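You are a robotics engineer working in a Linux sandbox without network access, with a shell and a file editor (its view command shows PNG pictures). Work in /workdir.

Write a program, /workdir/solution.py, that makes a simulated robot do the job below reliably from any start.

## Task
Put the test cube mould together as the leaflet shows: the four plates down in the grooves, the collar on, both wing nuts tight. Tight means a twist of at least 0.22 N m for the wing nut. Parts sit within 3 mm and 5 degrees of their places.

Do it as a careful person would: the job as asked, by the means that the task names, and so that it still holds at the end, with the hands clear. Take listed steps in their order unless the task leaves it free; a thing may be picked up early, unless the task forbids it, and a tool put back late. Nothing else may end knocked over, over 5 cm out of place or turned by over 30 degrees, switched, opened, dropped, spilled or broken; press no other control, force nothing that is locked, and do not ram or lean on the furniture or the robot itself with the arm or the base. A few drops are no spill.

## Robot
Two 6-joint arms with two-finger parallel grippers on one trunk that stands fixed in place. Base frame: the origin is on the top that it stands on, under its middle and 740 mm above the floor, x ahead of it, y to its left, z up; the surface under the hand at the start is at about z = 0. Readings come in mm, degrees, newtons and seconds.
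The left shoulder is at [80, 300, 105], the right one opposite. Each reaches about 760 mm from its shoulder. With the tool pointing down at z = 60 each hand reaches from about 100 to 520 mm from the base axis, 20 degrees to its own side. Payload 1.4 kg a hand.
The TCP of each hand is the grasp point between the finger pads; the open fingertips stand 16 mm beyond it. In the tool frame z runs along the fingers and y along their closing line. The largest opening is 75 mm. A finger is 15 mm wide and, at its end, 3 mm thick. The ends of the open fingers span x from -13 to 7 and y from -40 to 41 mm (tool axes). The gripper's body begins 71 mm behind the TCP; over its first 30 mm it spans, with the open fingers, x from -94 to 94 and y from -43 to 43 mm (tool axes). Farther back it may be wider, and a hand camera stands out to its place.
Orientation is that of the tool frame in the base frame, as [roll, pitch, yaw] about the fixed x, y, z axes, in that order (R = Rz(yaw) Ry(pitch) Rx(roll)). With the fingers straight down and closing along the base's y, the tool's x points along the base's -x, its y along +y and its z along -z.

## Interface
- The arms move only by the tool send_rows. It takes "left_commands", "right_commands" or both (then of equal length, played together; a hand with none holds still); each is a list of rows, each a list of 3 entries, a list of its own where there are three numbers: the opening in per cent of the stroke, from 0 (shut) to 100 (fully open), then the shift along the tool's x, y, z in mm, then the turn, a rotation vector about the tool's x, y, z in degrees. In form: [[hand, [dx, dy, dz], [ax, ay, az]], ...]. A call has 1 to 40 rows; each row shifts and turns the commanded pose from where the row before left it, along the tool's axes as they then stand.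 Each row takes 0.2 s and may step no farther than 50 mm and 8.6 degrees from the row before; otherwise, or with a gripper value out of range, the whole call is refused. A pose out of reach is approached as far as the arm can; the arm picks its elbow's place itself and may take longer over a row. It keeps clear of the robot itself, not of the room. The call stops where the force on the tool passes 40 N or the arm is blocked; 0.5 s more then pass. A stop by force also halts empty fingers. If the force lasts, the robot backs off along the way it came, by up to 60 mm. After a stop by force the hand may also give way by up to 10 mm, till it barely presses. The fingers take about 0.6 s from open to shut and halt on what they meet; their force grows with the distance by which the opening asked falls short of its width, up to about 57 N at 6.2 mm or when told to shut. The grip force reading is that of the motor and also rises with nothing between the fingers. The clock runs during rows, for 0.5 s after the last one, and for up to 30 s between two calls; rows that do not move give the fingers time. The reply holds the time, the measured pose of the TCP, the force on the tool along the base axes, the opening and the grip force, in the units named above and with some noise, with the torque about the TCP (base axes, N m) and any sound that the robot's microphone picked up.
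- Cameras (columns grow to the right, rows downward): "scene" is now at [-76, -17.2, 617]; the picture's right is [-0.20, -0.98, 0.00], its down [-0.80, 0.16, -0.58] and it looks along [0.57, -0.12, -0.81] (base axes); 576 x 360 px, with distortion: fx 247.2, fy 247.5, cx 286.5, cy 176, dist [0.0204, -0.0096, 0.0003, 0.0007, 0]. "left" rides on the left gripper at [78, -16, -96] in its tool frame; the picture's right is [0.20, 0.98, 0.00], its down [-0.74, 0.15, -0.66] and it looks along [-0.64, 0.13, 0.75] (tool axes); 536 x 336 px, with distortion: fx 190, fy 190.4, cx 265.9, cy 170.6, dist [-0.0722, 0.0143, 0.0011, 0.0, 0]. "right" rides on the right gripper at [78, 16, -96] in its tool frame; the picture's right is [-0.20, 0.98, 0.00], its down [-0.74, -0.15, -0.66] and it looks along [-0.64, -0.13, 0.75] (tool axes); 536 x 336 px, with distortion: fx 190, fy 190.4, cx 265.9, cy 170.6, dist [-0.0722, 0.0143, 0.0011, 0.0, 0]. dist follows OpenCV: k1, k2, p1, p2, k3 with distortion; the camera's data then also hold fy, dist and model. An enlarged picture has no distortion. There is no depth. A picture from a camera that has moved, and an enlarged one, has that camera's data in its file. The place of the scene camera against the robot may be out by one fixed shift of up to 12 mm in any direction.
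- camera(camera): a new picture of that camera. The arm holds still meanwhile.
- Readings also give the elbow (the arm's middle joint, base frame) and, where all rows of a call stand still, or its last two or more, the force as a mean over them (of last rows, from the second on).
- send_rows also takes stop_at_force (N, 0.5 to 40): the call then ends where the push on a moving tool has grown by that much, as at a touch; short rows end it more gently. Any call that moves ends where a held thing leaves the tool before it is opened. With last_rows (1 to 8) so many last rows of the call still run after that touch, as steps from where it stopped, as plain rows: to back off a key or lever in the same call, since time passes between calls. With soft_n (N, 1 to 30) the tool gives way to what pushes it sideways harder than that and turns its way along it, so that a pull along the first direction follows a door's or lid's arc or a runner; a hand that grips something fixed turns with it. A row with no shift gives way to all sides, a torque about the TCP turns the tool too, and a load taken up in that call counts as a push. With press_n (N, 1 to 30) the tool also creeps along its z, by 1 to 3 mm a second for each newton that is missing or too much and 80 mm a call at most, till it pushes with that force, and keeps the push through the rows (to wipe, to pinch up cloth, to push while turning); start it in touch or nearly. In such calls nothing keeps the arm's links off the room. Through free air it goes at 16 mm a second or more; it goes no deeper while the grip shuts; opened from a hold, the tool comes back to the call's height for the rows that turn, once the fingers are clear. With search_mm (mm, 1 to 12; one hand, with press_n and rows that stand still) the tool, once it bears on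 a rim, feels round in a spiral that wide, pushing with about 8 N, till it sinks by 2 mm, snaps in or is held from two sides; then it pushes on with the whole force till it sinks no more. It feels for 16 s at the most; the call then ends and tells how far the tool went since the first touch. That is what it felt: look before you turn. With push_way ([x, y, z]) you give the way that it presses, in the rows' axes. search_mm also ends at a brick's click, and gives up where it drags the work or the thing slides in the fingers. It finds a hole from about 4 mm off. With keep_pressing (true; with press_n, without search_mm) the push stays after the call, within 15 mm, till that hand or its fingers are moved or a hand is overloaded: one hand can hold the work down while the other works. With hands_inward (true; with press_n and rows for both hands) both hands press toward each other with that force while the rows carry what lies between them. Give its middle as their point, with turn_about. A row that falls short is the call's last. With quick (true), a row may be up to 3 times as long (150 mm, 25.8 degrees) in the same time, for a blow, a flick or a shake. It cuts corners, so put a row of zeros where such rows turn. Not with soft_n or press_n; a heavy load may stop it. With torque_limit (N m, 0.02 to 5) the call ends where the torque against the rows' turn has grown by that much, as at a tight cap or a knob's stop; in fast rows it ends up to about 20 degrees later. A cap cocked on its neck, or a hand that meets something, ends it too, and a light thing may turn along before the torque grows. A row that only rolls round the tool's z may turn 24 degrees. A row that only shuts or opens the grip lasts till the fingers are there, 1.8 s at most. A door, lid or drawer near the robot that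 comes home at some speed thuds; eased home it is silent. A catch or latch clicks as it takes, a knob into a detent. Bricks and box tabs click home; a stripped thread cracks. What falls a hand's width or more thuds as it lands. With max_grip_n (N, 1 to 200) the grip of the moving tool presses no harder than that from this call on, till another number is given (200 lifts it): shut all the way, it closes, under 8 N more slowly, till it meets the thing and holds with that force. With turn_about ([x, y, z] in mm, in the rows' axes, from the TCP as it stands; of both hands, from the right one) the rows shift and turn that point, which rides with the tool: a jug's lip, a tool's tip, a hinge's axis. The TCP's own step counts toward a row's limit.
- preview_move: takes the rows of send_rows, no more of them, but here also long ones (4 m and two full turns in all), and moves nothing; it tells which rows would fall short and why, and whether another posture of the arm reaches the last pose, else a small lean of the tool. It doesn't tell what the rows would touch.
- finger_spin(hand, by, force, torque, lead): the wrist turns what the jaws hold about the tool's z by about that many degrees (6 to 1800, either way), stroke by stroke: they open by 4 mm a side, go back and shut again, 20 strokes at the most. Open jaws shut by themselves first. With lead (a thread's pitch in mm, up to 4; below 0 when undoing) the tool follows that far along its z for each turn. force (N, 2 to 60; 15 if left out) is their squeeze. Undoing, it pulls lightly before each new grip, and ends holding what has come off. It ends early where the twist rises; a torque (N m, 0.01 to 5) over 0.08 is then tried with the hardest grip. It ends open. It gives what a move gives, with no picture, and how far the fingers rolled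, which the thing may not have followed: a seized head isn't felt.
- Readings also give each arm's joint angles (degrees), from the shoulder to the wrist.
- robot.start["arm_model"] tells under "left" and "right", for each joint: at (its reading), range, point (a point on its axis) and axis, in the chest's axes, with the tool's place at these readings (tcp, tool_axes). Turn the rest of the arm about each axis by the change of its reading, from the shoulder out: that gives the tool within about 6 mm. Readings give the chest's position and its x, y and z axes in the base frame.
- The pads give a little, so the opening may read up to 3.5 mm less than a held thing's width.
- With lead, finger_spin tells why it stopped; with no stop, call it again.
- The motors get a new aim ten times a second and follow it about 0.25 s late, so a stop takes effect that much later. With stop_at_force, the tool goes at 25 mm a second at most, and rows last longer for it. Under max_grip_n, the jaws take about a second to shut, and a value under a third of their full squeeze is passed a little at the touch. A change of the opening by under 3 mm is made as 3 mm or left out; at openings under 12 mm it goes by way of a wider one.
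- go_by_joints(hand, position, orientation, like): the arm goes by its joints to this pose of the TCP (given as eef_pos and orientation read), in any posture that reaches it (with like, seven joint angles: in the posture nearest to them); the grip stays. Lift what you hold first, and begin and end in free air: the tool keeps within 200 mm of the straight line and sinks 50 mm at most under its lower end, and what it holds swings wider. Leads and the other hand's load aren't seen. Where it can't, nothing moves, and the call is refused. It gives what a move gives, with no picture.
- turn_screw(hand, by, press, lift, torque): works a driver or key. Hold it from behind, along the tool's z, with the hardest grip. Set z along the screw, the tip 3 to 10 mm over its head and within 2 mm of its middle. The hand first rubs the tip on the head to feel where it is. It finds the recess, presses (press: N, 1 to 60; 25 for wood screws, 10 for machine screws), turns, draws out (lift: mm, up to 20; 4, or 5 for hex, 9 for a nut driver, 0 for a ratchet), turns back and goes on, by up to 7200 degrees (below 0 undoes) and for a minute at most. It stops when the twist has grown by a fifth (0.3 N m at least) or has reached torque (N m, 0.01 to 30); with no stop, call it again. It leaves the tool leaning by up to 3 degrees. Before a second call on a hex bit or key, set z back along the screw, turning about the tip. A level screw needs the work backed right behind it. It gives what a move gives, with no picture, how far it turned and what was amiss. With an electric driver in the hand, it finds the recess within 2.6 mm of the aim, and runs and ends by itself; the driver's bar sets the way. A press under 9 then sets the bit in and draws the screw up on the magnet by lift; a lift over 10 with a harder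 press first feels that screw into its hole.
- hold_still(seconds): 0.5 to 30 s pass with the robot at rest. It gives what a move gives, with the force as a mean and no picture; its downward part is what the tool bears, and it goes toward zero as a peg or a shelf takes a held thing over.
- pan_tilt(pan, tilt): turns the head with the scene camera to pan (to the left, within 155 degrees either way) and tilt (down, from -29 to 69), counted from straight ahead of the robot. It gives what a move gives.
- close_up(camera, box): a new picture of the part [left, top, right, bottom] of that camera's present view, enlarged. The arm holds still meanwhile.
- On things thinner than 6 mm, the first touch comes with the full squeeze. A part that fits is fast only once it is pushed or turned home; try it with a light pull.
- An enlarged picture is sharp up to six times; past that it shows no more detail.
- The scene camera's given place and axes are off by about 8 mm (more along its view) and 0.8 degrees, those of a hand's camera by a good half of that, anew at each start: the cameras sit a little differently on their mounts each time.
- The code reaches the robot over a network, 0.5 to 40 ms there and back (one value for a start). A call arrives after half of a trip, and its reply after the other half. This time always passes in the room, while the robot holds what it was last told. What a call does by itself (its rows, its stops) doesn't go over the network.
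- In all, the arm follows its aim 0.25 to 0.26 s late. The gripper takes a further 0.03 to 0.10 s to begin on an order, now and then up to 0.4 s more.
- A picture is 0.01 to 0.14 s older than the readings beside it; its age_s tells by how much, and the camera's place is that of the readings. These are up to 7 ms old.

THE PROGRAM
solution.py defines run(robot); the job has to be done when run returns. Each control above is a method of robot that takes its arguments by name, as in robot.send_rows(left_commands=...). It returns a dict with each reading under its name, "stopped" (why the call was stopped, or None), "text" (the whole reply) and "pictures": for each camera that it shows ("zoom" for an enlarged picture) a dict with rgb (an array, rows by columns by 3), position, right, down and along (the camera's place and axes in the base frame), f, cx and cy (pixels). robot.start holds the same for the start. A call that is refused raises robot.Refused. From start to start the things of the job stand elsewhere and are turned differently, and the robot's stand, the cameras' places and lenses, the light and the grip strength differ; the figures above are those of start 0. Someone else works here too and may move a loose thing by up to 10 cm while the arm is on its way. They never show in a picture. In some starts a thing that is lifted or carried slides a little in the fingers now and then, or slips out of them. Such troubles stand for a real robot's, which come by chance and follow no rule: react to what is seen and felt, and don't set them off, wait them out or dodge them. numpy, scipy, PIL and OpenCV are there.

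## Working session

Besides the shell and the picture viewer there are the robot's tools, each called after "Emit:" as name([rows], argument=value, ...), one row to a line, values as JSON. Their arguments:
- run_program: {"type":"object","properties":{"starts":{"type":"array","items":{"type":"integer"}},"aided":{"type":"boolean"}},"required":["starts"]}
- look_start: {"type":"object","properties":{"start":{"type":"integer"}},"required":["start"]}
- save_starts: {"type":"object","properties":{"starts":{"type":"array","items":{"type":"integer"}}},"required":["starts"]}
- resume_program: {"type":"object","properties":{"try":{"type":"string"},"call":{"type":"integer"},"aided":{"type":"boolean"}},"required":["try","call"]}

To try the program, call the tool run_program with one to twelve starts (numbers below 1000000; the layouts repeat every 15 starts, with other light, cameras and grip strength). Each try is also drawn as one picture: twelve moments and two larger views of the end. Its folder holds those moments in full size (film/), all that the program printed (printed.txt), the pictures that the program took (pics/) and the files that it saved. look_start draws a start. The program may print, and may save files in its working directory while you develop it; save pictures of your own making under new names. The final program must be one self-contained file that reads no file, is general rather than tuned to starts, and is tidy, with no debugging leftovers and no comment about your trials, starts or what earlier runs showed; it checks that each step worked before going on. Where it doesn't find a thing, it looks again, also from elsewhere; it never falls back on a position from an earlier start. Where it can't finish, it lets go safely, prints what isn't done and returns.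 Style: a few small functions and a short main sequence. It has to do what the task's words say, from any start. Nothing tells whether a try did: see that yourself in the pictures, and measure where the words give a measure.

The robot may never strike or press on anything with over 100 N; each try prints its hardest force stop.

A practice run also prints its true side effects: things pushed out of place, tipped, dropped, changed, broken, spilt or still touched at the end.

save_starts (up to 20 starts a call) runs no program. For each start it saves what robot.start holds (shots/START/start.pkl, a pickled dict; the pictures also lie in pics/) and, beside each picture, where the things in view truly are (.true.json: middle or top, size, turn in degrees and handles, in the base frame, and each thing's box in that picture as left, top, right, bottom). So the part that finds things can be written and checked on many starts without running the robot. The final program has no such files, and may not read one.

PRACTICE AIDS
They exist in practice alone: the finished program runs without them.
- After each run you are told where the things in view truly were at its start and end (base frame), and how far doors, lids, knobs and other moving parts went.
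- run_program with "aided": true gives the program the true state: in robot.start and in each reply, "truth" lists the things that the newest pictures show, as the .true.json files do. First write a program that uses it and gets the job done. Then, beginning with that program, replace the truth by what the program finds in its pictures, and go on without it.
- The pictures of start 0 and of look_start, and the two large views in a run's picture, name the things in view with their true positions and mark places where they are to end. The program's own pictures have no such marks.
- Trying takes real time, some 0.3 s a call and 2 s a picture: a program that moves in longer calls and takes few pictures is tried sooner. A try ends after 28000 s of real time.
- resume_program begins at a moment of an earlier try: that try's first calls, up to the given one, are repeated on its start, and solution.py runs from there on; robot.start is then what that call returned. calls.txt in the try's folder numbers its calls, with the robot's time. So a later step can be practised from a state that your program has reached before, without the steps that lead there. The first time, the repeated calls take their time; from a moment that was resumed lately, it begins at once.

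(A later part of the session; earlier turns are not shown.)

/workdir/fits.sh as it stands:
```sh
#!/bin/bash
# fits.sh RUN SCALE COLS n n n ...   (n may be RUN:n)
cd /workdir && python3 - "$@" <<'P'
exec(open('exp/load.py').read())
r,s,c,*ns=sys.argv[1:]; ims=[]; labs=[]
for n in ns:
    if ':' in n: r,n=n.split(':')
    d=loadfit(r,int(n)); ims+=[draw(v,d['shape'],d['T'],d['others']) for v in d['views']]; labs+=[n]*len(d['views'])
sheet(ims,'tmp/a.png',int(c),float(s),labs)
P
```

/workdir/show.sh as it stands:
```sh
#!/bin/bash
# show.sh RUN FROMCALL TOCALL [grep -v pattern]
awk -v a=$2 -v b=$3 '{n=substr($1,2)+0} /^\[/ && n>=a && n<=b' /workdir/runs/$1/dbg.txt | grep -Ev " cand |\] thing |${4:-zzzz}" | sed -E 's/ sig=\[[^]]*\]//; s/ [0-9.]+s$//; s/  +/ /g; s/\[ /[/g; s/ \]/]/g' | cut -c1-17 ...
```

```bash
cd /workdir && ./show.sh 028_start44 460 475 | cut -c1-200 | head -40;  ./show.sh 028_start33 328 400 'line|fit#.*mould' | cut -c1-200 | head -90
```

```text
[460 t1128] SCREW right (380.1,-64.1,77.4|0.4,-0.4,123.9) want 89.99978794010977 step 7.5 -> 89.6 False twist [-0.16, 0.21, -0.02] -> [-0.15, -0.04, 0.11] dz -0.3 w 14.7 
[461 t1129] grip right 34 -> 33.8 force 0.0
[462 t1131] HOME nut
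[462 t1131] PLAN 21.6 pick right nut(176.1,189.9,8.2|90.6,3.4,-154.0) g22
[463 t1150] grip right 52 -> 51.7 force 0.0
[464 t1157] swing right n=2 to [75.1 46.9 46.8 65.8 73. -37.9] miss [-0.1 -0.1 -0.9 0.5 -0.1 0.3]
[465 t1157] fit#170 nut sc=0.50 su=15 (178.6,194.3,10.6|89.4,3.7,-154.2) d=[2.5 4.5 2.7 1.1 0.3 -0.2]
[466 t1160] swing right n=1 to [74.9 45.3 60.9 52.8 72.7 -37.7] miss [-0.2 0.1 0.4 -0.2 -0.1 -0.2]
[467 t1160] fit#171 nut sc=0.49 su=7 (178.1,191.2,9.4|89.9,3.0,-154.3) d=[1.7 0.9 1.2 0.1 0.1 -0.2]
[468 t1161] line right miss [-0.1 0.7 0.8 0.3 0. 0.1] F=[0.7 2. 1.4] w=51.7 
[468 t1161] settle right (171.0,202.0,37.7|-180.0,26.9,-64.2) miss [-0.1 0.7 0.8 0.3 0. 0.1]
[469 t1163] line right {'stop_at_force': 22} miss [-2. 0.2 3.1 0.3 0. 0.3] F=[-0.1 -0.3 2.8] w=51.7 
[470 t1164] line right miss [-1.8 0.8 1.8 0.3 0. 0.2] F=[0.9 2.6 1.2] w=51.7 
[471 t1165] line right miss [-1. 1.1 1.6 0.4 -0. 0.2] F=[-3.3 -7. -0.9] w=51.7 
[471 t1165] settle right (171.0,202.0,19.7|-180.0,26.9,-64.2) miss [-1. 1.1 1.6 0.4 -0. 0.2]
[472 t1168] line right miss [-1.8 -0.7 2.1 0.1 0.6 0.3] F=[-3. -8.6 3.8] w=51.8 
[473 t1169] grip right 0 -> 37.6 force 57.0
[475 t1171] fit#172 nut sc=0.60 su=7 (175.7,189.1,34.2|92.6,3.7,-152.2) d=[0.1 -0.4 -0.3 0.1 -5.4 1.6]
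[475 t1171] fit#173 nut sc=0.60 su=5 (175.8,188.9,34.3|92.8,3.7,-152.2) d=[0.2 -0.7 -0.2 -0. -5.5 1.5]
[475 t1171] fit#174 nut sc=0.60 su=3 (175.9,188.6,34.5|92.8,3.5,-151.7) d=[0.2 -1. -0.1 -0.2 -5.3 2.]
[475 t1171] held moved [0.7 0.1 0.2 3.6 2.3 -3.6] w 37.6
[475 t1171] PLAN inf put_away right
[475 t1171] PUT_AWAY right
[475 t1171] TROUBLE no place found to set the nut down
[475 t1171] PRINT Once more: no place found to set the nut down
[475 t1171] PLAN inf put_away right
[475 t1171] PUT_AWAY right
[475 t1171] TROUBLE no place found to set the nut down
[475 t1171] PRINT Once more: no place found to set the nut down
[475 t1171] PLAN inf put_away right
[475 t1171] PUT_AWAY right
[475 t1171] TROUBLE no place found to set the nut down
[475 t1171] PRINT Once more: no place found to set the nut down
[475 t1171] PLAN inf put_away right
[475 t1171] PUT_AWAY right
[475 t1171] TROUBLE no place found to set the nut down
[475 t1171] PRINT Once more: no place found to set the nut down
[475 t1171] PLAN inf put_away right
[475 t1171] PUT_AWAY right
[475 t1171] TROUBLE no place found to set the nut down
[328 t917] fit#182 collar sc=0.82 su=1 (178.8,89.4,58.9|-0.3,0.1,-100.8) d=[-0.1 0.2 0.5 0. -0.1 0.1]
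[328 t917] HOME collar
[328 t917] PLAN 2.5 pick left nut(201.4,328.4,7.5|88.8,-0.8,86.9) g27
[329 t921] grip left 52 -> 52.1 force 0.0
[330 t930] swing left n=2 to [-3.7 25.4 110.8 80.4 94.1 -5.5] miss [-0.5 -0.7 0.2 0.4 0.5 -0.4]
[331 t930] fit#183 nut sc=0.66 su=16 (196.6,327.2,6.9|89.1,-0.5,87.3) d=[-4.8 -1.1 -0.6 -0.3 0.4 0.4]
[333 t933] settle left (226.0,326.7,34.2|180.0,-36.5,177.2) miss [-0.5 0.9 0. 0. 0.3 0.1]
[335 t936] grip left 52 -> 52.1 force 0.1
[336 t938] TROUBLE the nut was not caught
[336 t938] PRINT Once more: the nut was not caught
[336 t938] HUNT nut(200.7,327.9,7.0|88.5,-0.7,87.2)
[337 t945] swing left n=1 to [30.9 -6.5 104.4 78.5 123.4 -67.1] miss [0.5 0.7 -0.9 -0.2 -0.4 0.4]
[339 t945] traces left [113. 370.] [212. 329.] [113. 243.] [716. 211.]
[340 t949] swing left n=1 to [20. 7.9 112.8 74.5 126.3 -21.9] miss [-0.4 -0.5 0.3 0.1 -0.2 -0.5]
[343 t955] swing left n=1 to [-17. -24. 123.4 68.9 97.5 -43.1] miss [-0.3 0.1 -0.4 0.3 0.1 0.2]
[346 t960] swing left n=1 to [9.6 0.3 119. 65.9 108.3 -79.1] miss [0.4 0.2 0.1 -0.2 0.2 0.3]
[348 t960] VERDICT#184 at [211.7 328.7 12.] merit 0.88 score 0.49 (198.8,327.6,9.0|-90.0,0.0,-91.2) mid [210.7 327.4 9.]
[348 t960] hunt gives 
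[348 t960] PLAN 3.0 pick left nut(198.8,327.6,9.0|-90.0,0.0,-91.2) g6
[349 t971] grip left 52 -> 52.1 force 0.1
[350 t978] swing left n=1 to [-4.6 25.9 110.5 81.5 93.6 -4.6] miss [-0.4 -0.5 0.5 -0.3 0.1 -0.1]
[351 t978] fit#185 nut sc=0.69 su=2 (198.1,327.2,5.7|-88.4,0.4,-92.0) d=[-0.7 -0.6 -3. 0.3 -1.6 -0.8]
[353 t981] settle left (223.3,326.3,33.3|180.0,-36.4,178.0) miss [-0.4 0.2 -0.5 -0.2 0.2 0.2]
[355 t983] grip left 52 -> 51.9 force 0.0
[356 t986] TROUBLE the nut was not caught
[356 t986] PRINT Once more: the nut was not caught
[356 t986] HUNT nut(198.0,327.2,6.0|-88.4,0.4,-92.0)
[358 t996] swing left n=2 to [-32.3 -59.2 126.9 78. 93.9 101.3] miss [-2.1 0.9 -1.3 0.3 -0.4 -1.9]
[360 t996] traces left [156. 209.] [207. 321.] [469. 1632.] [250. 1485.]
[361 t999] swing left n=1 to [-16.9 -46.3 121.2 78.9 92.8 91.6] miss [0.5 0.2 -0.3 0.4 -1.1 0.3]
[365 t1014] swing left n=2 to [35. -38.7 136.7 67.8 110. -65.9] miss [2.3 -0.1 0.2 0.6 1. 1.8]
[368 t1019] swing left n=1 to [3.9 -23.5 129.8 67.9 84.5 -108.1] miss [-0.5 -0.5 0.3 -0.4 0. -0.4]
[370 t1019] VERDICT#186 at [207.4 321. 12.] merit 0.78 score 0.37 (199.3,326.2,8.0|-90.0,-0.0,-91.6) mid [211.2 325.9 8.1]
[370 t1019] hunt gives 
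[370 t1019] PLAN 4.8 pick left nut(199.3,326.2,8.0|-90.0,-0.0,-91.6) g5
[371 t1029] grip left 52 -> 52.1 force 0.1
[372 t1036] swing left n=1 to [-4.7 13.5 118. 73.3 92.7 -5.7] miss [-0.1 -0.5 0.9 -0.6 0.7 -0.2]
[373 t1036] fit#187 nut sc=0.70 su=0 (198.9,327.1,7.2|-88.3,-0.6,-91.6) d=[-0.4 0.9 -0.5 -0.6 -1.7 0.]
[375 t1039] settle left (222.0,326.5,36.2|-180.0,-23.3,178.4) miss [-0.3 -0.4 -0.4 -0.1 -0.1 0.2]
[378 t1043] settle left (222.0,326.5,18.2|-180.0,-23.3,178.4) miss [-1. -0.4 2.3 -0.1 0.2 0.2]
[380 t1047] grip left 0 -> 37.8 force 52.0
[382 t1049] fit#188 nut sc=0.52 su=38 (198.7,327.1,31.3|-85.1,-0.1,-91.3) d=[-2.9 0.4 -0.2 -0. -2.7 -0.]
[382 t1049] fit#189 nut sc=0.59 su=13 (198.4,327.1,32.1|-87.9,-0.7,-91.3) d=[-3.2 0.5 0. -0.6 0.2 0.]
[382 t1049] fit#190 nut sc=0.57 su=2 (198.5,327.2,32.2|-88.2,-1.1,-91.5) d=[-3.1 0.5 0.1 -1. 0.5 -0.2]
[382 t1049] held moved [2.6 0.4 1.4 -0. -2.7 -0.] w 37.8
[382 t1049] PLAN 0.0 insert left (120.0,0.0,85.5|0.0,0.0,-165.0)
[384 t1067] swing left n=3 to [85.5 -39.5 136.1 82.7 150.2 89.2] miss [2.3 2.4 -1.3 2.3 -0.9 3.8]
[386 t1070] swing left n=1 to [85.7 -39.9 141.9 77.6 150.2 89.5] miss [-0.1 0.5 -0.3 -0.2 -0.2 1.5]
[388 t1070] fit#193 nut sc=0.61 su=2 (201.1,204.0,99.2|-1.6,-1.6,-85.0) d=[-0.1 0.3 -0.1 -0.6 1.4 0.1]
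[388 t1070] fit#194 nut sc=0.67 su=2 (200.9,204.1,99.1|-3.0,-1.5,-85.2) d=[-0. 0.3 -0.2 -0.5 2.8 -0.1]
[388 t1070] fit#195 nut sc=0.64 su=2 (202.4,204.5,99.0|-3.1,-0.9,-84.5) d=[1.5 0.7 -0.3 0.1 3. 0.6]
[388 t1070] held moved [0. 0.3 0. 0.1 1.5 -0.4] w 37.8
[391 t1074] settle left (190.2,205.3,114.9|178.8,61.3,-177.0) miss [0.7 -0.3 0.6 -0.3 -0.1 0.]
[392 t1074] fit#196 nut sc=0.63 su=0 (201.9,206.6,93.1|-0.6,-0.1,-85.8) d=[0. 0. -0. -0. 0.4 0.]
[392 t1074] fit#197 nut sc=0.63 su=0 (202.0,206.6,93.1|-0.8,-0.1,-85.8) d=[0.1 0.1 -0.1 -0. 0.6 0.]
[392 t1074] fit#198 nut sc=0.63 su=3 (198.7,205.8,92.5|-6.6,0.6,-85.1) d=[-2. -0.8 -0.7 0.2 6.4 0.8]
[392 t1074] held moved [0. 0. 0.1 -0. 0.4 -0.] w 37.8
[392 t1074] SIGHT [0.5 4.1 3.6 -1.1 -0.8 -0.2] ekf [0.4 0.7 7. -0.3 -0.3 0.]
[393 t1077] STOPPED send_rows stopped in row 3 (left hand): the force on the tool passed its limit at 40 N (the readings are from after the stop); the commanded pose is n
[393 t1077] text: send_rows stops so far: 1, the hardest at 40 N
[393 t1077] TROUBLE the left hand met something
[393 t1077] PRINT Once more: the left hand met something
[393 t1077] PLAN 0.3 insert left (120.0,0.0,85.5|0.0,0.0,-165.0)
[394 t1081] text: send_rows stops so far: 1, the hardest at 40 N
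[394 t1081] swing left n=1 to [88. -38. 142.3 79.9 152. 94.2] miss [-1.9 -0.5 1.2 -3.9 0.2 -4.]
[396 t1081] fit#201 nut sc=0.52 su=38 (206.0,205.8,96.0|9.4,0.0,-85.7) d=[-0.8 0.2 1.4 0.3 -9.3 0.1]
[396 t1081] fit#202 nut sc=0.62 su=15 (205.3,205.0,95.9|15.1,-0.6,-85.8) d=[-2.5 -0.6 1. 0.1 -15. 0.1]
[396 t1081] fit#203 nut sc=0.66 su=10 (200.4,203.6,95.7|11.4,-2.1,-85.8) d=[-6.7 -1.6 1. -1.7 -11.4 0.3]
[396 t1081] held moved [1. -0.3 -3.2 0.2 -15. -1.] w 37.8
[397 t1084] text: send_rows stops so far: 1, the hardest at 40 N
[398 t1085] text: send_rows stops so far: 1, the hardest at 40 N
[399 t1086] text: send_rows stops so far: 1, the hardest at 40 N
[399 t1086] settle left (195.1,205.9,115.7|177.9,46.7,-178.0) miss [-0.1 0.4 -0.4 0.3 0.4 0.1]
[400 t1086] fit#204 nut sc=0.65 su=1 (200.3,206.5,92.4|-1.3,-0.6,-85.4) d=[-0.3 -0.1 -0. -0.8 0.4 0.3]
[400 t1086] fit#205 nut sc=0.65 su=1 (199.9,206.4,92.5|-1.5,-0.3,-85.5) d=[-0.7 -0.2 0.1 -0.6 0.6 0.2]
[400 t1086] fit#206 nut sc=0.66 su=0 (199.7,206.4,92.6|-1.5,-0.4,-85.5) d=[-0.9 -0.2 0.1 -0.7 0.6 0.3]
[400 t1086] held moved [0.2 -0.1 -0.2 0.3 0.5 -0.8] w 37.8
[400 t1086] SIGHT [0.2 1.8 5.8 -1. -1.3 0.3] ekf [0.5 -0.8 6.4 -0.9 -0.7 0.4]
```

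```bash
cd /workdir && ./show.sh 028_start34 57 120 'line|cand' | cut -c1-200 | head -120
```

```text
[57 t117] fit#30 side sc=0.61 su=5 (240.3,21.4,9.3|0.2,0.3,94.3) d=[-1.3 -0.2 1.4 -0.1 -0.1 -0.2]
[57 t117] notch 1.60
[57 t117] HOME side
[57 t117] PLAN 0.0 pick left side(211.7,353.5,-0.0|0.3,-0.0,86.9) g0
[58 t119] grip left 31 -> 30.8 force 0.0
[60 t130] swing left n=2 to [-17.1 -25.2 122.9 82.3 90. 69.8] miss [0.6 -0.6 0.3 1.3 0.2 0.6]
[61 t130] fit#31 side sc=0.71 su=12 (213.8,353.0,-1.1|0.6,0.0,86.7) d=[2.2 -0.5 -1. 0. 0.3 -0.2]
[61 t130] notch 1.38
[62 t134] swing left n=1 to [-32.5 -18.9 130.7 68.2 90. 54.4] miss [-0.3 0.1 0. -0.2 0.1 -0.3]
[63 t134] fit#32 side sc=0.72 su=7 (214.0,355.1,1.2|0.5,-0.5,86.9) d=[1.3 1.4 1.3 0.4 0.1 0.1]
[63 t134] notch 1.20
[64 t136] settle left (213.1,355.1,70.0|180.0,0.0,-93.2) miss [-0.2 0.6 -0. 0. -0.1 0.1]
[65 t138] settle left (213.1,355.1,41.0|180.0,0.0,-93.2) miss [-0.6 0.4 0.4 0. -0.1 0.1]
[66 t139] grip left 0 -> 8.8 force 57.6
[68 t142] fit#33 side sc=0.69 su=2 (212.7,356.3,38.9|0.5,-0.6,86.9) d=[0.2 0.3 -0.1 0.1 0.4 0.1]
[68 t142] fit#34 side sc=0.69 su=2 (212.8,356.7,39.2|0.4,-1.1,86.9) d=[0.2 0.4 0.2 0.6 0.4 0.]
[68 t142] fit#35 side sc=0.70 su=2 (213.0,356.7,41.4|0.6,-2.2,86.7) d=[0.5 0. 2.4 1.7 0.5 -0.1]
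[68 t142] held moved [-0.3 -0.2 0.1 -0.4 -0.1 -0.1] w 8.8
[68 t142] PLAN 0.0 insert left (0.0,-29.5,8.0|0.0,0.0,0.0)
[70 t155] swing left n=2 to [64.5 3.4 105.9 70.9 89.6 -21.1] miss [-0.2 0. 0.3 -1.4 -0.3 0.]
[71 t155] fit#36 mould sc=0.69 su=9 (212.1,21.8,1.0|-0.4,0.3,-85.5) d=[-0.7 1.9 1. 0.5 0.1 -0.]
[72 t161] STOPPED send_rows stopped in row 22 (left hand): the held thing left the tool; the commanded pose is now the measured one
[72 t161] TROUBLE the side slipped out of the fingers
[72 t161] PRINT Once more: the side slipped out of the fingers
[73 t162] grip left 31 -> 30.9 force 0.0
[74 t164] swing left n=1 to [68.6 18.3 77.5 85.3 89.8 -16.9] miss [-0.1 0.1 -0.3 1.2 0. 0.]
[74 t164] HUNT side(182.2,22.2,40.7|-0.1,1.0,-85.5)
[76 t176] swing left n=1 to [-35. -15. 85. 80. 57. 103.] miss [-0.4 0.2 0.2 -0.1 0.3 -0.5]
[77 t183] swing right n=1 to [46.6 -4.4 101.2 52.5 74.2 86.1] miss [-0.2 0.4 -0.2 0.8 -0.6 -0.9]
[79 t183] fit#37 mould sc=0.64 su=13 (213.9,16.8,4.6|-1.3,0.5,-85.7) d=[1.7 -3.4 4.4 0.6 1.1 -0.2]
[80 t183] traces right [188. 22.]
[81 t188] swing right n=1 to [42.6 9.7 89. 72.4 80.5 107.2] miss [-0.3 0.4 -0.4 0. -0.1 -0.3]
[83 t188] fit#38 mould sc=0.73 su=9 (212.8,18.6,-0.8|-1.7,-0.3,-85.4) d=[-0.5 -2. -1. -0.1 1.3 -0.2]
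[85 t196] swing right n=1 to [31.7 -32. 133.5 27.1 56.3 97.9] miss [-0.2 -0.2 0.2 0.2 -0. 0.2]
[87 t196] fit#39 mould sc=0.69 su=12 (213.4,21.6,7.4|-0.9,0.2,-85.4) d=[-0.8 0.3 7.2 0.4 0.5 -0.4]
[89 t205] swing right n=1 to [-35. -15. 85. 80. 57. 103.] miss [0.6 -0.1 0.2 -1. 1.2 0.7]
[90 t212] swing left n=1 to [37.4 -24.9 110. 59.1 65. 58.1] miss [0.2 0.1 0.2 -0.1 0.3 0.2]
[92 t212] fit#40 mould sc=0.68 su=6 (213.9,18.4,4.0|-0.2,-0.3,-85.3) d=[-1. -2.4 3.8 -0. -0.2 -0.2]
[93 t212] VERDICT#41 at [187.7 21.6 12.] merit 0.69 score 0.75 (185.7,18.5,9.0|0.0,0.0,-85.0) mid [185.7 18.5 34.1]
[93 t212] hunt gives 
[93 t212] HOME side
[93 t212] PLAN 0.1 pick right plate(233.2,-224.8,3.8|0.1,-0.1,179.9) g6
[94 t236] swing left n=1 to [-35. -15. 85. 80. 57. 103.] miss [-0.1 -0.3 0.2 -0.5 0.1 0.1]
[95 t237] grip right 24 -> 24.0 force 0.1
[96 t245] swing right n=1 to [19.3 -9.8 111.4 78.4 90. 19.4] miss [-0.5 0.2 0.1 0.5 -1.1 -0.7]
[97 t245] fit#42 plate sc=0.83 su=9 (233.6,-224.6,8.3|-0.3,-1.5,-179.9) d=[1.1 0. 4.5 0.4 1.4 0.2]
[98 t247] swing right n=1 to [19.1 -8.7 121.7 67. 90. 19.5] miss [0.2 0. -0.2 0.3 -0. -0.1]
[99 t247] fit#43 plate sc=0.82 su=3 (234.0,-224.5,4.0|0.0,-0.7,179.5) d=[-1. 0.4 -0.1 0. 0.1 -0.1]
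[100 t249] settle right (231.7,-224.3,76.2|180.0,-0.0,179.6) miss [-0.2 -0.1 0.4 -0.2 0.3 -0.1]
[101 t251] settle right (231.7,-224.3,53.2|180.0,-0.0,179.6) miss [-0.3 -0.7 0.2 -0.1 -0.2 -0.2]
[102 t252] grip right 0 -> 5.4 force 57.4
[104 t255] fit#44 plate sc=0.83 su=3 (235.7,-225.2,36.9|-0.3,-0.2,178.9) d=[-0.2 0.3 -0.2 0.2 0.7 -0.6]
[104 t255] fit#45 plate sc=0.82 su=2 (236.0,-225.3,35.8|-0.3,-0.5,179.0) d=[0.3 0.2 -1.3 0.2 1. -0.5]
[104 t255] fit#46 plate sc=0.83 su=1 (236.0,-225.1,35.7|-0.5,-0.5,179.3) d=[0.3 0.4 -1.3 0.3 1. -0.2]
[104 t255] held moved [0. 0.3 0.1 -0.2 0.7 0.6] w 5.4
[104 t255] PLAN 0.0 insert right (28.0,0.0,8.0|0.0,0.0,-90.0)
[105 t268] swing right n=2 to [66.5 9.8 89. 80.9 90.8 60.9] miss [-0.4 -0.5 0.3 -0.4 -0.2 -0.3]
[106 t268] fit#47 mould sc=0.71 su=30 (210.9,20.7,0.6|-1.0,0.5,-85.9) d=[-3.4 -0.8 0.4 0.6 0.7 -0.9]
[107 t271] swing right n=1 to [56.7 18.2 84.2 77.2 90.8 51.1] miss [-0.1 0.3 -0.3 -0. 0.2 -0.1]
[108 t271] fit#48 mould sc=0.67 su=7 (214.3,19.3,-1.5|-0.4,-0.2,-85.1) d=[-0. -1.1 -1.6 -0. -0.1 -0.1]
[109 t271] fit#49 plate sc=0.73 su=1 (218.2,-6.2,72.5|0.1,-0.2,-175.0) d=[-0.2 0.1 -0.1 -0.2 0.4 0.3]
[109 t271] fit#50 plate sc=0.73 su=0 (218.2,-6.2,72.2|0.0,-0.5,-175.0) d=[0. 0.1 -0.4 -0.2 0.7 0.3]
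[109 t271] fit#51 plate sc=0.73 su=0 (218.1,-6.1,72.5|0.1,-0.5,-174.8) d=[-0.1 0.2 -0. -0.2 0.6 0.4]
[109 t271] held moved [0. 0.1 0. 0.2 0.4 -0.3] w 5.4
[110 t274] settle right (214.2,-8.0,114.4|-179.9,0.9,-174.8) miss [0.4 0.2 -0.1 -0.1 -0. 0.1]
[111 t274] fit#52 plate sc=0.79 su=0 (217.3,-7.4,64.7|0.3,-0.5,-174.8) d=[0. 0.1 -0. 0. 0.1 0.2]
[111 t274] fit#53 plate sc=0.79 su=0 (217.4,-7.4,64.3|0.2,-0.7,-174.8) d=[0.2 0.1 -0.4 0. 0.2 0.2]
[111 t274] fit#54 plate sc=0.80 su=0 (217.6,-7.4,63.8|0.2,-0.8,-174.8) d=[0.4 0.1 -0.9 0.1 0.4 0.2]
[111 t274] held moved [-0.1 0.1 0. -0. 0.1 -0.2] w 5.4
[111 t274] fit#55 mould sc=0.68 su=1 (214.2,20.0,-0.3|-0.3,-0.1,-85.1) d=[-0.1 -0.3 -0.3 0.1 -0.2 0.]
[111 t274] SIGHT [-0.5 -0.4 56.9 0.2 -0.3 0.2] ekf [-0.3 -0.1 56.5 0.1 -0.1 0.2]
[113 t277] settle right (211.4,-8.7,114.2|-179.9,10.1,-174.9) miss [-0.2 0. 0.7 0.3 0.2 -0.3]
[115 t294] corner trace
[115 t294] CORNER [0.8 -0.8 -8.1 -0.2 -0.3 0.3]
[115 t294] WORK plate to 44 True z=[-8.1] first=[0.8 -0.8 -8.1 -0.2 -0.3 0.3] last=[0.8 -0.8 -8.1 -0.2 -0.3 0.3]
[116 t298] WORK plate to 2 True z=[-48.2] first=[0.6 -0.1 -48.2 -0.3 -0.2 -0.3] last=[0.6 -0.1 -48.2 -0.3 -0.2 -0.3]
[116 t298] RELEASE right (216.6,-7.7,8.2|0.2,-0.4,-175.1) base(214.1,20.2,0.1|-0.4,-0.2,-85.1)
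[117 t299] grip right 24 -> 23.5 force 0.1
[119 t302] fit#56 plate sc=0.89 su=0 (216.7,-7.7,8.5|0.2,-0.5,-174.9) d=[0.1 -0.1 0.3 -0.1 0. 0.2]
[119 t302] HOME plate
[119 t302] PLAN 1.0 pick right plate(233.1,-268.8,3.9|0.1,-0.1,179.9) g6
[120 t306] grip right 24 -> 23.5 force 0.1
```

View /workdir/runs/028_start34/film.png

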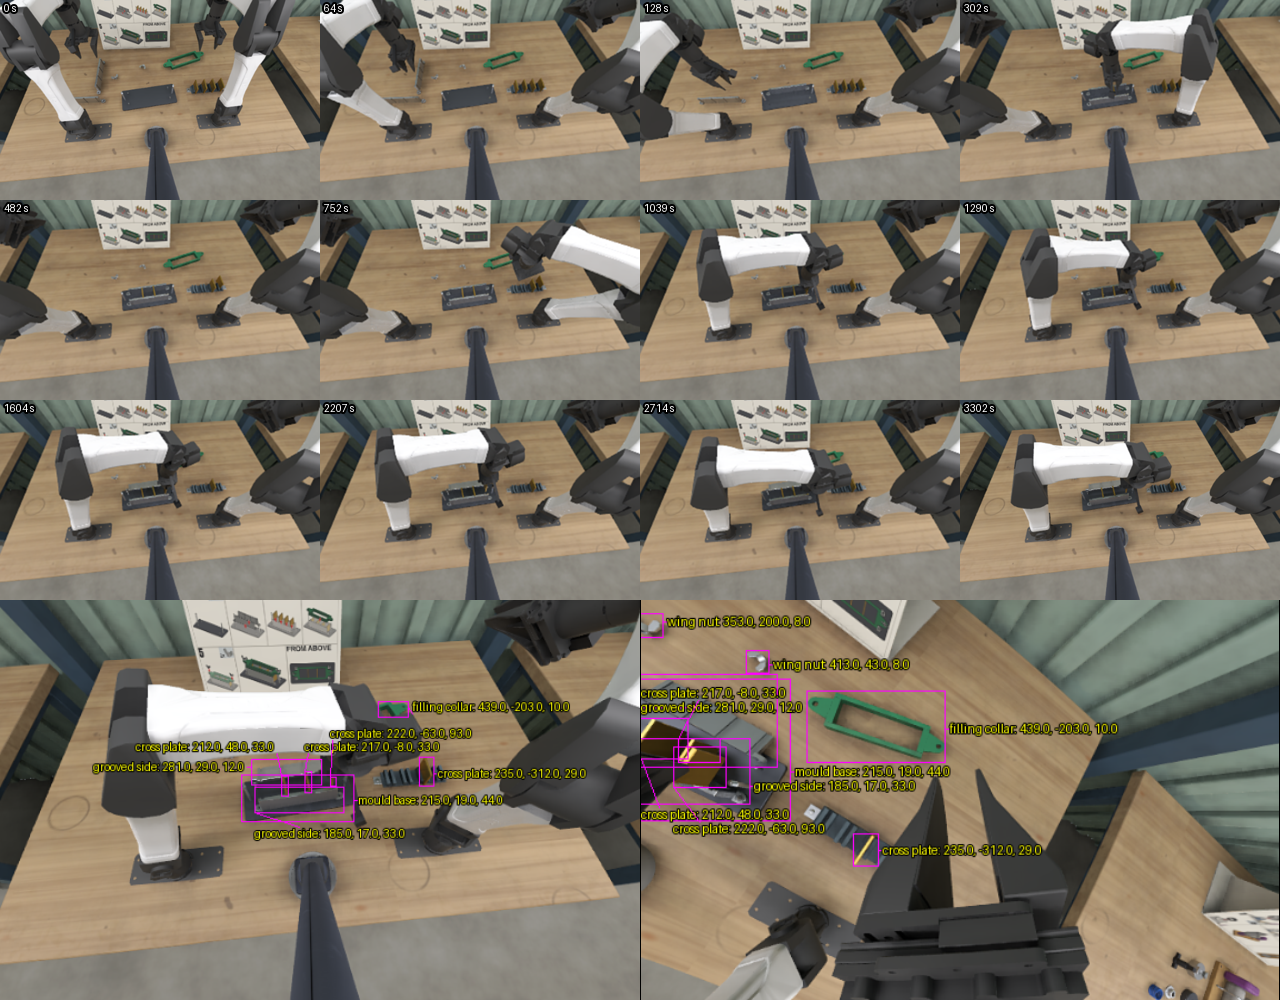

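```bash
cd /workdir && ./show.sh 028_start34 160 345 'line|cand|swing|fit#.*plate' | cut -c1-200 | head -130
```

```text
[160 t422] grip right 24 -> 24.5 force 0.0
[166 t438] settle right (232.2,-358.9,78.3|-180.0,-13.0,-180.0) miss [-0.2 -0.2 0.6 -0. 0. 0.1]
[167 t440] settle right (232.2,-358.9,55.3|-180.0,-13.0,-180.0) miss [0. 0.4 0.3 -0. 0. 0.3]
[168 t441] grip right 0 -> 5.6 force 58.1
[169 t443] STOPPED send_rows stopped in row 9 (right hand): the held thing left the tool; the commanded pose is now the measured one
[169 t443] TROUBLE the plate slipped out of the fingers
[169 t443] PRINT Once more: the plate slipped out of the fingers
[170 t445] grip right 24 -> 24.0 force 0.0
[171 t447] HUNT plate(234.6,-357.6,36.3|-0.1,0.2,-179.6)
[174 t455] traces right [259. -361.]
[183 t468] VERDICT#82 at [258.6 -361.2 12.] merit 0.17 score 0.35 (255.4,-357.5,63.9|-169.3,-16.8,176.8) mid [248.1 -361.7 40.3]
[188 t491] fit#83 mould sc=0.68 su=5 (212.8,14.1,2.4|-0.4,-0.6,-85.2) d=[-1. -5. 2.4 -0.5 -0.2 -0.]
[189 t491] traces left [276. -381.]
[199 t519] VERDICT#84 at [276.5 -381.2 12.] merit 0.14 score 0.39 (255.3,-365.1,61.4|176.4,-5.6,179.6) mid [252.9 -363.5 36.5]
[202 t528] traces right [219. -377.]
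[212 t551] VERDICT#85 at [219.3 -376.7 12.] merit 0.17 score 0.47 (252.8,-360.1,60.6|180.0,0.0,1.6) mid [252.8 -360.1 35.6]
[216 t572] fit#86 mould sc=0.73 su=10 (214.7,14.4,-2.3|-1.0,-0.1,-85.3) d=[1.5 -5. -2.3 -0.1 0.4 -0.1]
[217 t572] traces right
[221 t587] fit#87 mould sc=0.72 su=3 (214.5,19.2,2.1|-0.6,-0.2,-85.2) d=[1.2 0. 2.1 -0.2 0.1 -0.1]
[222 t587] traces left [259. -399.]
[233 t617] VERDICT#88 at [259.3 -398.7 12.] merit 0.23 score 0.42 (254.6,-362.1,64.8|177.0,-2.4,-179.6) mid [253.6 -360.8 39.8]
[236 t632] traces right [439. -1462.] [357. -1465.] [223. -1406.] [220. -1354.] [257. -349.]
[245 t648] VERDICT#89 at [257. -349.4 12.] merit 0.34 score 0.52 (231.9,-377.3,30.0|-91.7,57.3,-91.0) mid [256.9 -377.1 29.5]
[245 t648] hunt gives 
[245 t648] PLAN 15.2 pick right plate(231.9,-377.3,30.0|-91.7,57.3,-91.0) g78
[246 t672] grip right 61 -> 61.0 force 0.1
[251 t681] settle right (256.6,-363.3,76.4|179.0,31.5,91.6) miss [0.4 -0.1 0.6 -0. -0. 0.2]
[252 t682] settle right (256.9,-363.3,53.4|179.0,31.5,91.6) miss [-0.1 0.3 -0.5 -0. 0.1 0.2]
[253 t684] grip right 0 -> 55.1 force 58.1
[254 t685] grip right 61 -> 61.0 force 0.1
[255 t688] TROUBLE the plate was not caught
[255 t688] PRINT Once more: the plate was not caught
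[255 t688] HUNT plate(232.8,-377.0,29.3|-88.4,58.5,-86.6)
[258 t693] traces right [240. -325.] [257. -372.]
[267 t710] VERDICT#92 at [257.2 -371.9 12.] merit 0.21 score 0.50 (254.1,-360.0,9.3|-1.1,0.6,0.5) mid [254.4 -359.5 34.3]
[277 t734] fit#93 mould sc=0.71 su=20 (215.3,14.0,-2.1|-0.0,-0.2,-85.5) d=[1.4 -5.2 -2.1 -0.1 -0.5 -0.3]
[278 t734] VERDICT#94 at [239.8 -325. 12.] merit 0.15 score 0.34 (253.9,-357.5,14.6|0.0,-0.0,177.5) mid [254. -357.5 39.6]
[281 t746] traces right [268. -346.]
[287 t758] fit#95 mould sc=0.71 su=18 (217.3,11.3,-4.2|0.0,-0.6,-85.5) d=[3.3 -7.5 -4.2 -0.5 -0.6 -0.2]
[291 t767] VERDICT#96 at [268.3 -346. 12.] merit 0.33 score 0.44 (275.3,-361.0,41.3|-123.4,85.1,56.2) mid [250.4 -360.8 40.1]
[291 t767] hunt gives 
[291 t767] PLAN 14.1 pick right plate(275.3,-361.0,41.3|-123.4,85.1,56.2) g15
[292 t792] grip right 22 -> 22.1 force 0.1
[297 t804] settle right (248.0,-358.3,86.5|-178.8,4.1,-179.4) miss [-0.1 -0.5 -0.3 -0.1 0.1 0.1]
[300 t808] settle right (248.0,-358.8,63.5|-178.8,4.1,-179.4) miss [-0.2 0. 0.1 0. -0.1 -0.1]
[301 t809] grip right 0 -> 5.3 force 58.7
[303 t812] held moved [-1.2 0.5 4.4 1.6 1.2 0.1] w 5.3
[303 t812] PLAN 13.1 hand_over right (351.1,7.6,105.9|-56.1,22.3,98.5) g7
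[306 t842] held moved [-0.1 0.3 0.2 0.2 -0. -0.6] w 5.3
[307 t844] grip left 24 -> 24.0 force 0.2
[315 t867] settle left (292.7,3.7,137.4|119.0,28.7,87.9) miss [0.2 -0.8 -0.3 -0.2 -0.1 -0.]
[316 t869] settle left (306.4,14.7,122.7|119.0,28.7,87.9) miss [0.2 0.2 -0.2 0.2 0. -0.1]
[317 t871] grip left 0 -> 5.4 force 57.8
[318 t872] grip right 22 -> 22.3 force 0.1
[320 t874] held moved [1.4 -0.5 3.1 0.4 5.1 -1.] w 5.4
[320 t874] PLAN 0.1 insert left (84.0,0.0,8.0|0.0,0.0,-90.0)
[325 t900] fit#110 mould sc=0.73 su=8 (211.3,17.1,0.6|-0.5,-0.3,-85.2) d=[-2.1 -1.9 0.5 -0.3 -0. 0.]
[327 t902] fit#111 mould sc=0.70 su=1 (213.6,19.5,0.1|-0.4,-0.0,-85.3) d=[0.3 0.1 0. -0. -0. -0.1]
[328 t902] held moved [0.1 0.1 0. 0.1 -0.2 0.1] w 5.4
[329 t905] settle left (217.3,-64.3,117.2|179.3,17.4,-176.2) miss [-0.7 -0. 0.8 0.1 -0.2 -0.2]
[330 t905] held moved [0.4 0.2 4. 0.3 5.1 -0.4] w 5.4
[330 t905] fit#118 mould sc=0.73 su=2 (213.7,19.9,-0.5|-0.2,0.2,-85.2) d=[0.2 0.3 -0.5 0.2 -0.3 0.]
[330 t905] SIGHT [3.2 0.7 55.2 0.5 -5.2 0.1] ekf [3. 0.5 54.4 0.4 -4.9 0.2]
[332 t909] settle left (211.5,-65.1,119.5|178.3,31.8,-177.0) miss [-0.3 -0.1 -1.8 0.1 0.2 0.1]
[334 t926] corner trace
[334 t926] CORNER [-0.4 0.5 -5.8 0.3 0.2 0.]
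[335 t934] WORK plate to 44 True z=[-5.8 -7.4] first=[-0.4 0.5 -5.8 0.3 0.2 0.] last=[-0.1 0.7 -7.4 0.2 -0.2 0.1]
[337 t946] WORK plate to 2 False z=[-43.1 -41.6] first=[-8.3 -0.5 -43.1 0.3 2.2 0.3] last=[-4.3 1.2 -41.6 0.1 1.4 -0.1]
[338 t946] held moved [1. -0. 0.2 -0. -1.4 0.1] w 5.3
[338 t946] fit#122 mould sc=0.68 su=2 (212.0,18.5,-0.5|-0.4,0.0,-85.2) d=[-1.2 -1. -0.5 0. -0. 0.]
[338 t946] SIGHT [-6.1 0.8 8. -0.1 3.1 -0.1] ekf [-4.8 1.7 7.4 -0.2 3.1 -0.1]
[338 t946] DEPTH [-6.1 0.8 8. -0.1 3.1 -0.1]
[341 t952] settle left (216.2,-64.8,121.4|178.9,21.1,-176.5) miss [0.9 0.1 0.2 0. -0.2 -0.1]
[342 t952] held moved [1.2 0.3 8.9 0.6 12.6 -0.1] w 5.3
[342 t952] fit#126 mould sc=0.75 su=2 (213.4,19.3,-0.5|-0.1,0.1,-85.3) d=[-0.1 -0.2 -0.5 0.1 -0.4 -0.1]
[342 t952] SIGHT [6.2 -0. 49.7 0.5 -12.7 0.1] ekf [6.5 0.2 49. 0.3 -12.3 0.]
[344 t956] settle left (204.6,-66.5,126.5|177.5,43.0,-177.6) miss [-0.2 -0.3 -0.5 0. 0.2 0.1]
```

```bash
cd /workdir && ./show.sh 028_start34 344 480 'line|cand|swing|fit#.*plate|settle|corner trace' | cut -c1-200 | head -90; grep -A3 "corner trace" runs/028_start34/dbg.txt | sed -n 1,40p
```

```text
[346 t973] CORNER [-0.7 0.7 -8.6 -0. 0.1 0.1]
[346 t973] WORK plate to 44 True z=[-8.6] first=[-0.7 0.7 -8.6 -0. 0.1 0.1] last=[-0.7 0.7 -8.6 -0. 0.1 0.1]
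[347 t977] WORK plate to 2 True z=[-48.2] first=[-3.2 -0.4 -48.2 -0.1 0.8 -0.] last=[-3.2 -0.4 -48.2 -0.1 0.8 -0.]
[347 t977] RELEASE left (220.3,-64.3,8.0|-0.0,-0.5,-175.2) base(213.2,19.4,0.0|-0.5,0.0,-85.2)
[348 t979] grip left 24 -> 24.1 force 0.1
[350 t981] PLAN 1.6 pick left plate(223.6,-63.8,8.6|-0.1,-1.6,-175.6) g1
[351 t984] grip left 24 -> 24.1 force 0.1
[354 t995] fit#128 mould sc=0.72 su=4 (212.5,20.0,-0.5|-0.9,0.2,-85.4) d=[-0.5 0.5 -0.6 0.2 0.4 -0.1]
[356 t998] fit#129 mould sc=0.70 su=8 (212.3,19.5,-0.4|-0.5,0.2,-85.4) d=[-0.9 0. -0.5 0.2 0.1 -0.1]
[361 t1005] grip left 0 -> 5.4 force 57.8
[363 t1007] held moved [-3.8 -0.7 -4.4 0.4 4.9 -0.9] w 5.4
[363 t1007] PLAN 2.2 insert left (84.0,0.0,8.0|0.0,0.0,90.0)
[366 t1020] fit#133 mould sc=0.72 su=11 (211.0,16.9,0.6|-0.5,-0.3,-85.4) d=[-2.3 -2.2 0.5 -0.3 -0. -0.1]
[368 t1023] fit#134 mould sc=0.71 su=2 (213.5,20.0,-0.5|-0.4,0.1,-85.2) d=[0.4 0.5 -0.6 0.1 -0.1 0.]
[369 t1023] held moved [-0.4 0.1 -0.1 0.3 -0.7 -0.3] w 5.4
[373 t1028] held moved [-0.2 -0.4 0.2 0.3 -0.2 -0.2] w 5.4
[373 t1028] fit#141 mould sc=0.73 su=1 (213.1,19.0,0.4|-0.2,-0.0,-85.3) d=[-0.1 -0.5 0.3 -0. -0.3 -0.]
[373 t1028] SIGHT [-0. -1. 56.9 -0.3 -0.1 -0.2] ekf [-0.3 -1.4 57.3 -0.4 -0.3 -0.2]
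[376 t1047] CORNER [0.2 0.3 -6. 0.2 -0. 0.4]
[377 t1055] WORK plate to 44 True z=[-6. -8.3] first=[0.2 0.3 -6. 0.2 -0. 0.4] last=[-2.5 0.8 -8.3 0.1 0.4 -0.2]
[379 t1067] WORK plate to 2 False z=[-44.7 -44.9] first=[1.5 -0.7 -44.7 -0.5 -0.1 0.3] last=[-1.2 -1.4 -44.9 -0.4 0. -0.2]
[380 t1067] held moved [0. 0.1 -0. 0.1 0.1 0.4] w 5.4
[380 t1067] fit#145 mould sc=0.68 su=2 (211.5,18.9,-0.2|-0.6,-0.0,-85.4) d=[-1.5 -0.6 -0.3 -0. 0. -0.2]
[380 t1067] SIGHT [-2. -0.9 6.7 -0.5 -0.2 -0.5] ekf [-3.8 -1.4 6.5 -0.5 -0.1 -0.7]
[380 t1067] DEPTH [-2. -0.9 6.7 -0.5 -0.2 -0.5]
[384 t1073] held moved [-0.1 -0.2 0.1 0.3 -0.1 -0.1] w 5.4
[384 t1073] fit#149 mould sc=0.73 su=1 (213.2,19.6,-0.4|-0.3,0.0,-85.3) d=[-0. 0.1 -0.5 -0. -0.2 -0.]
[384 t1073] SIGHT [0.4 -0.6 57.9 -0.4 0.1 0.3] ekf [0.2 -0.5 57.5 -0.4 -0.1 0.2]
[388 t1093] CORNER [-0.6 -1.1 -9.3 -0.2 0. 0.3]
[388 t1093] WORK plate to 44 True z=[-9.3] first=[-0.6 -1.1 -9.3 -0.2 0. 0.3] last=[-0.6 -1.1 -9.3 -0.2 0. 0.3]
[390 t1105] WORK plate to 2 False z=[-44.4 -44.4] first=[0.1 0.3 -44.4 -0.3 -0.1 -0.] last=[-0.5 -0.4 -44.4 -0.1 0.1 -0.3]
[391 t1105] held moved [0.1 0.1 -0. 0.1 -0.2 -0.1] w 5.4
[391 t1105] fit#153 mould sc=0.69 su=3 (211.4,19.0,-1.1|-0.5,0.1,-85.4) d=[-1.6 -0.6 -1.2 0.1 0. -0.2]
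[391 t1105] SIGHT [0.6 -1.3 6.7 -0.3 -0.3 0.2] ekf [-1.3 -1.7 5.4 -0.2 -0.3 0.1]
[391 t1105] DEPTH [0.6 -1.3 6.7 -0.3 -0.3 0.2]
[395 t1111] held moved [-0.1 -0.1 0. 0.1 0.2 -0.1] w 5.4
[395 t1111] fit#157 mould sc=0.73 su=1 (213.2,19.1,-0.0|-0.3,-0.0,-85.4) d=[-0. -0.4 -0.1 -0. -0.3 -0.2]
[395 t1111] SIGHT [0.3 -0.7 58.1 -0.3 0.4 0.6] ekf [-0.1 -1. 58. -0.3 0.2 0.4]
[398 t1130] CORNER [-0.2 -0.7 -9.3 0.1 -0. 0.2]
[398 t1130] WORK plate to 44 True z=[-9.3] first=[-0.2 -0.7 -9.3 0.1 -0. 0.2] last=[-0.2 -0.7 -9.3 0.1 -0. 0.2]
[400 t1142] WORK plate to 2 False z=[-44.8 -45.3] first=[0.2 0.4 -44.8 -0.2 -0.1 -0.5] last=[-0. 0.2 -45.3 -0. 0.1 -0.4]
[401 t1142] held moved [0.1 -0. 0. -0. 0. 0.3] w 5.4
[401 t1142] fit#161 mould sc=0.69 su=1 (212.2,18.9,-0.9|-0.5,0.1,-85.2) d=[-0.9 -0.6 -1. 0. 0. 0.]
[401 t1142] SIGHT [0.1 -1.3 6.7 -0.1 -0.2 -0.6] ekf [-0.8 -1.8 5.6 -0.1 -0.1 -0.6]
[401 t1142] DEPTH [0.1 -1.3 6.7 -0.1 -0.2 -0.6]
[403 t1146] fit#162 mould sc=0.71 su=5 (212.2,18.4,0.8|-0.4,-0.1,-85.4) d=[-0.9 -1. 0.7 -0.2 -0.1 -0.2]
[405 t1147] held moved [-0.1 -0. 0. 0. 0.2 0.1] w 5.4
[405 t1147] fit#166 mould sc=0.74 su=3 (213.5,20.3,-1.0|-0.3,0.1,-85.2) d=[0.3 0.7 -1.1 0.1 -0.2 0.1]
[405 t1147] SIGHT [0.1 -1.6 59. -0.3 0.3 -0.3] ekf [0.4 -1. 57.7 -0.2 0. -0.2]
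[409 t1167] CORNER [-0.2 -2.2 -7.9 -0.4 -0.1 0.1]
[409 t1167] WORK plate to 44 True z=[-7.9] first=[-0.2 -2.2 -7.9 -0.4 -0.1 0.1] last=[-0.2 -2.2 -7.9 -0.4 -0.1 0.1]
[411 t1179] WORK plate to 2 False z=[-44.7 -45.1] first=[0.2 0.2 -44.7 -0.4 -0.1 -0.1] last=[-0.6 0.1 -45.1 -0.1 -0.1 -0.2]
[412 t1179] held moved [0.1 0. 0. 0. -0.1 0.1] w 5.4
[412 t1179] fit#170 mould sc=0.69 su=4 (212.1,19.7,-1.8|-0.6,0.3,-85.2) d=[-0.9 -0. -1.9 0.2 0.1 0.1]
[412 t1179] SIGHT [0.6 -1.4 6.7 -0.3 -0.6 -0.2] ekf [-0.2 -1.3 4.5 -0.1 -0.5 -0.1]
[412 t1179] DEPTH [0.6 -1.4 6.7 -0.3 -0.6 -0.2]
[416 t1184] held moved [-0.1 -0. -0. 0. 0.2 -0.2] w 5.4
[416 t1184] fit#174 mould sc=0.73 su=1 (213.2,19.7,-0.7|-0.3,0.0,-85.3) d=[0. 0.1 -0.8 0. -0.2 -0.]
[416 t1184] SIGHT [0.6 -0.2 58.3 0.1 0.1 0.3] ekf [0.6 -0.1 57.4 0.1 -0.1 0.3]
[420 t1204] CORNER [0.2 -1.9 -6.3 -0.5 0. 0.1]
[420 t1204] WORK plate to 44 True z=[-6.3] first=[0.2 -1.9 -6.3 -0.5 0. 0.1] last=[0.2 -1.9 -6.3 -0.5 0. 0.1]
[422 t1217] WORK plate to 2 False z=[-44.9 -44.2] first=[-0.4 0. -44.9 -0. 0.2 -0.3] last=[-0.6 -0.2 -44.2 0.2 0.1 -0.7]
[423 t1217] held moved [0.1 0.1 -0. 0. -0. 0.1] w 5.4
[423 t1217] fit#178 mould sc=0.68 su=1 (212.8,19.4,-1.1|-0.4,0.2,-85.2) d=[-0.3 -0.2 -1.2 0.1 -0.1 0.1]
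[423 t1217] SIGHT [0.7 -1.7 6.5 -0. 0. 0.6] ekf [0.5 -1.8 5.2 0.1 -0.1 0.7]
[423 t1217] DEPTH [0.7 -1.7 6.5 -0. 0. 0.6]
[428 t1224] held moved [-0. -0.1 0.1 -0.1 0.3 -0.1] w 5.4
[428 t1224] fit#182 mould sc=0.42 su=4 (213.4,22.3,-0.2|-0.4,0.1,-85.4) d=[0.3 2.6 -0.3 0.1 -0.1 -0.2]
[428 t1224] SIGHT [-0.3 -6.9 58.5 -0.8 -0. 0.1] ekf [-0.1 -4.3 58. -0.7 -0.1 -0.1]
[432 t1244] CORNER [-1.9 2.3 1. -0.2 0. -0.4]
[433 t1252] WORK plate to 44 False z=[1. 0.8] first=[-1.9 2.3 1. -0.2 0. -0.4] last=[1.3 2.9 0.8 0.3 -0.5 -0.1]
[434 t1252] held moved [-0.1 0.1 0. -0.3 -0. 0.5] w 5.4
[434 t1252] fit#186 mould sc=0.72 su=5 (211.3,20.0,-2.0|-0.8,0.3,-85.0) d=[-1.5 0.3 -2.1 0.2 0.3 0.2]
[434 t1252] SIGHT [4. 6. 53.4 0.6 -1.1 -0.1] ekf [2.9 6.4 51. 0.8 -0.8 0.1]
[434 t1252] DEPTH [6.9 6.4 50.6 0.6 -1.1 -0.1]
[436 t1255] fit#187 mould sc=0.70 su=3 (211.7,19.2,-0.0|-0.7,-0.0,-85.3) d=[-1.2 -0.3 -0.1 -0.1 0.1 -0.]
[439 t1258] held moved [0.2 0.1 -0.2 -0. 1.4 0.2] w 5.4
[439 t1258] fit#191 mould sc=0.72 su=2 (214.0,19.7,-0.1|-0.3,0.1,-85.1) d=[0.8 0.1 -0.2 0.1 -0.2 0.2]
[439 t1258] SIGHT [-2.5 -0.8 57.4 -0.1 1.6 -0.2] ekf [-1.5 -0.8 57.1 -0.1 1.4 -0.]
[443 t1278] CORNER [-0.3 0.9 -7.4 0.1 0.1 0.1]
[443 t1278] WORK plate to 44 True z=[-7.4] first=[-0.3 0.9 -7.4 0.1 0.1 0.1] last=[-0.3 0.9 -7.4 0.1 0.1 0.1]
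[445 t1290] WORK plate to 2 False z=[-46.7 -46.8] first=[-0.2 0. -46.7 0.1 -0. -0.3] last=[-0.1 -0.1 -46.8 -0. 0.1 -0.5]
[446 t1290] held moved [0. -0. -2.4 -0.1 -3.1 -0.3] w 5.4
[446 t1290] fit#195 mould sc=0.68 su=2 (213.2,19.6,-0.9|-0.5,0.2,-84.9) d=[0.2 -0.1 -1. 0.1 -0. 0.3]
[446 t1290] SIGHT [3.4 -0.6 7. -0.2 -3.2 -0.4] ekf [4.1 -0.6 5.8 -0. -3.3 -0.]
[446 t1290] DEPTH [3.4 -0.6 7. -0.2 -3.2 -0.4]
[451 t1297] held moved [0.7 0.1 1.4 0.1 3.1 -0.2] w 5.4
[451 t1297] fit#199 mould sc=0.74 su=1 (214.1,19.9,-0.1|-0.3,0.1,-85.0) d=[0.9 0.3 -0.2 0. -0.2 0.2]
[451 t1297] SIGHT [-2.7 0. 59. -0.4 3.2 0.] ekf [-1.5 0.2 58.8 -0.4 3. 0.3]
[455 t1317] CORNER [0.4 -0.9 -7.7 -0.1 -0.1 0.2]
[115 t294] corner trace
 [[ 1.3 -2.3 48.9 -0.4  7.4  1.8  1.9  3.7 -3.1]
 [ 0.8 -0.8 41.9 -0.2 -0.3  0.3 -3.4 -5.6 -0.2]]
[115 t294] CORNER [ 0.8 -0.8 -8.1 -0.2 -0.3  0.3]
--
[143 t366] corner trace
 [[ 0.9 -1.5 49.8 -0.4  7.5  1.6  2.   4.9 -2.9]
 [ 0.7 -0.4 41.6  0.  -0.2  0.1  0.  -0.9 -2.3]]
[143 t366] CORNER [ 0.7 -0.4 -8.4  0.  -0.2  0.1]
--
[154 t404] corner trace
 [[ 0.1 -1.3 49.3 -0.4  7.4  1.7  3.9  5.3 -2.7]
 [ 0.9 -0.9 41.4 -0.  -0.4  0.3  1.5  1.8 -2.6]]
[154 t404] CORNER [ 0.9 -0.9 -8.6 -0.  -0.4  0.3]
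--
[334 t926] corner trace
 [[ 1.9  0.7 51.3  0.2  7.2  2.2  1.  -5.3 -3.1]
 [-0.4  0.5 44.2  0.3  0.2  0.  -0.6  3.1 -0.3]]
[334 t926] CORNER [-0.4  0.5 -5.8  0.3  0.2  0. ]
--
[346 t973] corner trace
 [[ 1.4 -0.3 47.8 -0.   7.1  1.9  0.2 -5.9 -3.3]
 [-0.7  0.7 41.4 -0.   0.1  0.1 -0.1 -2.5 -4.2]]
[346 t973] CORNER [-0.7  0.7 -8.6 -0.   0.1  0.1]
--
[376 t1047] corner trace
 [[-4.6 -0.2 51.1 -0.3 -6.7  1.9 -1.6  5.6 -3.5]
 [ 0.2  0.3 44.   0.2 -0.   0.4 -2.3  0.6  0.8]]
[376 t1047] CORNER [ 0.2  0.3 -6.   0.2 -0.   0.4]
--
[388 t1093] corner trace
 [[-3.  -0.1 49.7 -0.4 -6.9  2.  -0.8  1.7 -1.3]
 [-0.6 -1.1 40.7 -0.2  0.   0.3 -0.9 -2.8 -0.6]]
[388 t1093] CORNER [-0.6 -1.1 -9.3 -0.2  0.   0.3]
--
[398 t1130] corner trace
 [[-2.5 -0.  48.2 -0.2 -6.7  2.1 -2.9  5.2 -3.3]
 [-0.2 -0.7 40.7  0.1 -0.   0.2 -0.6 -1.8  2. ]]
[398 t1130] CORNER [-0.2 -0.7 -9.3  0.1 -0.   0.2]
--
```

```bash
cd /workdir && ./fits.sh 028_start34 0.5 3 95 110 118 122 126 128 141 145 182 && ls runs/028_start34/pics | sed -n 1,3p
```

```text
000_left.json
000_left.png
000_right.json
```

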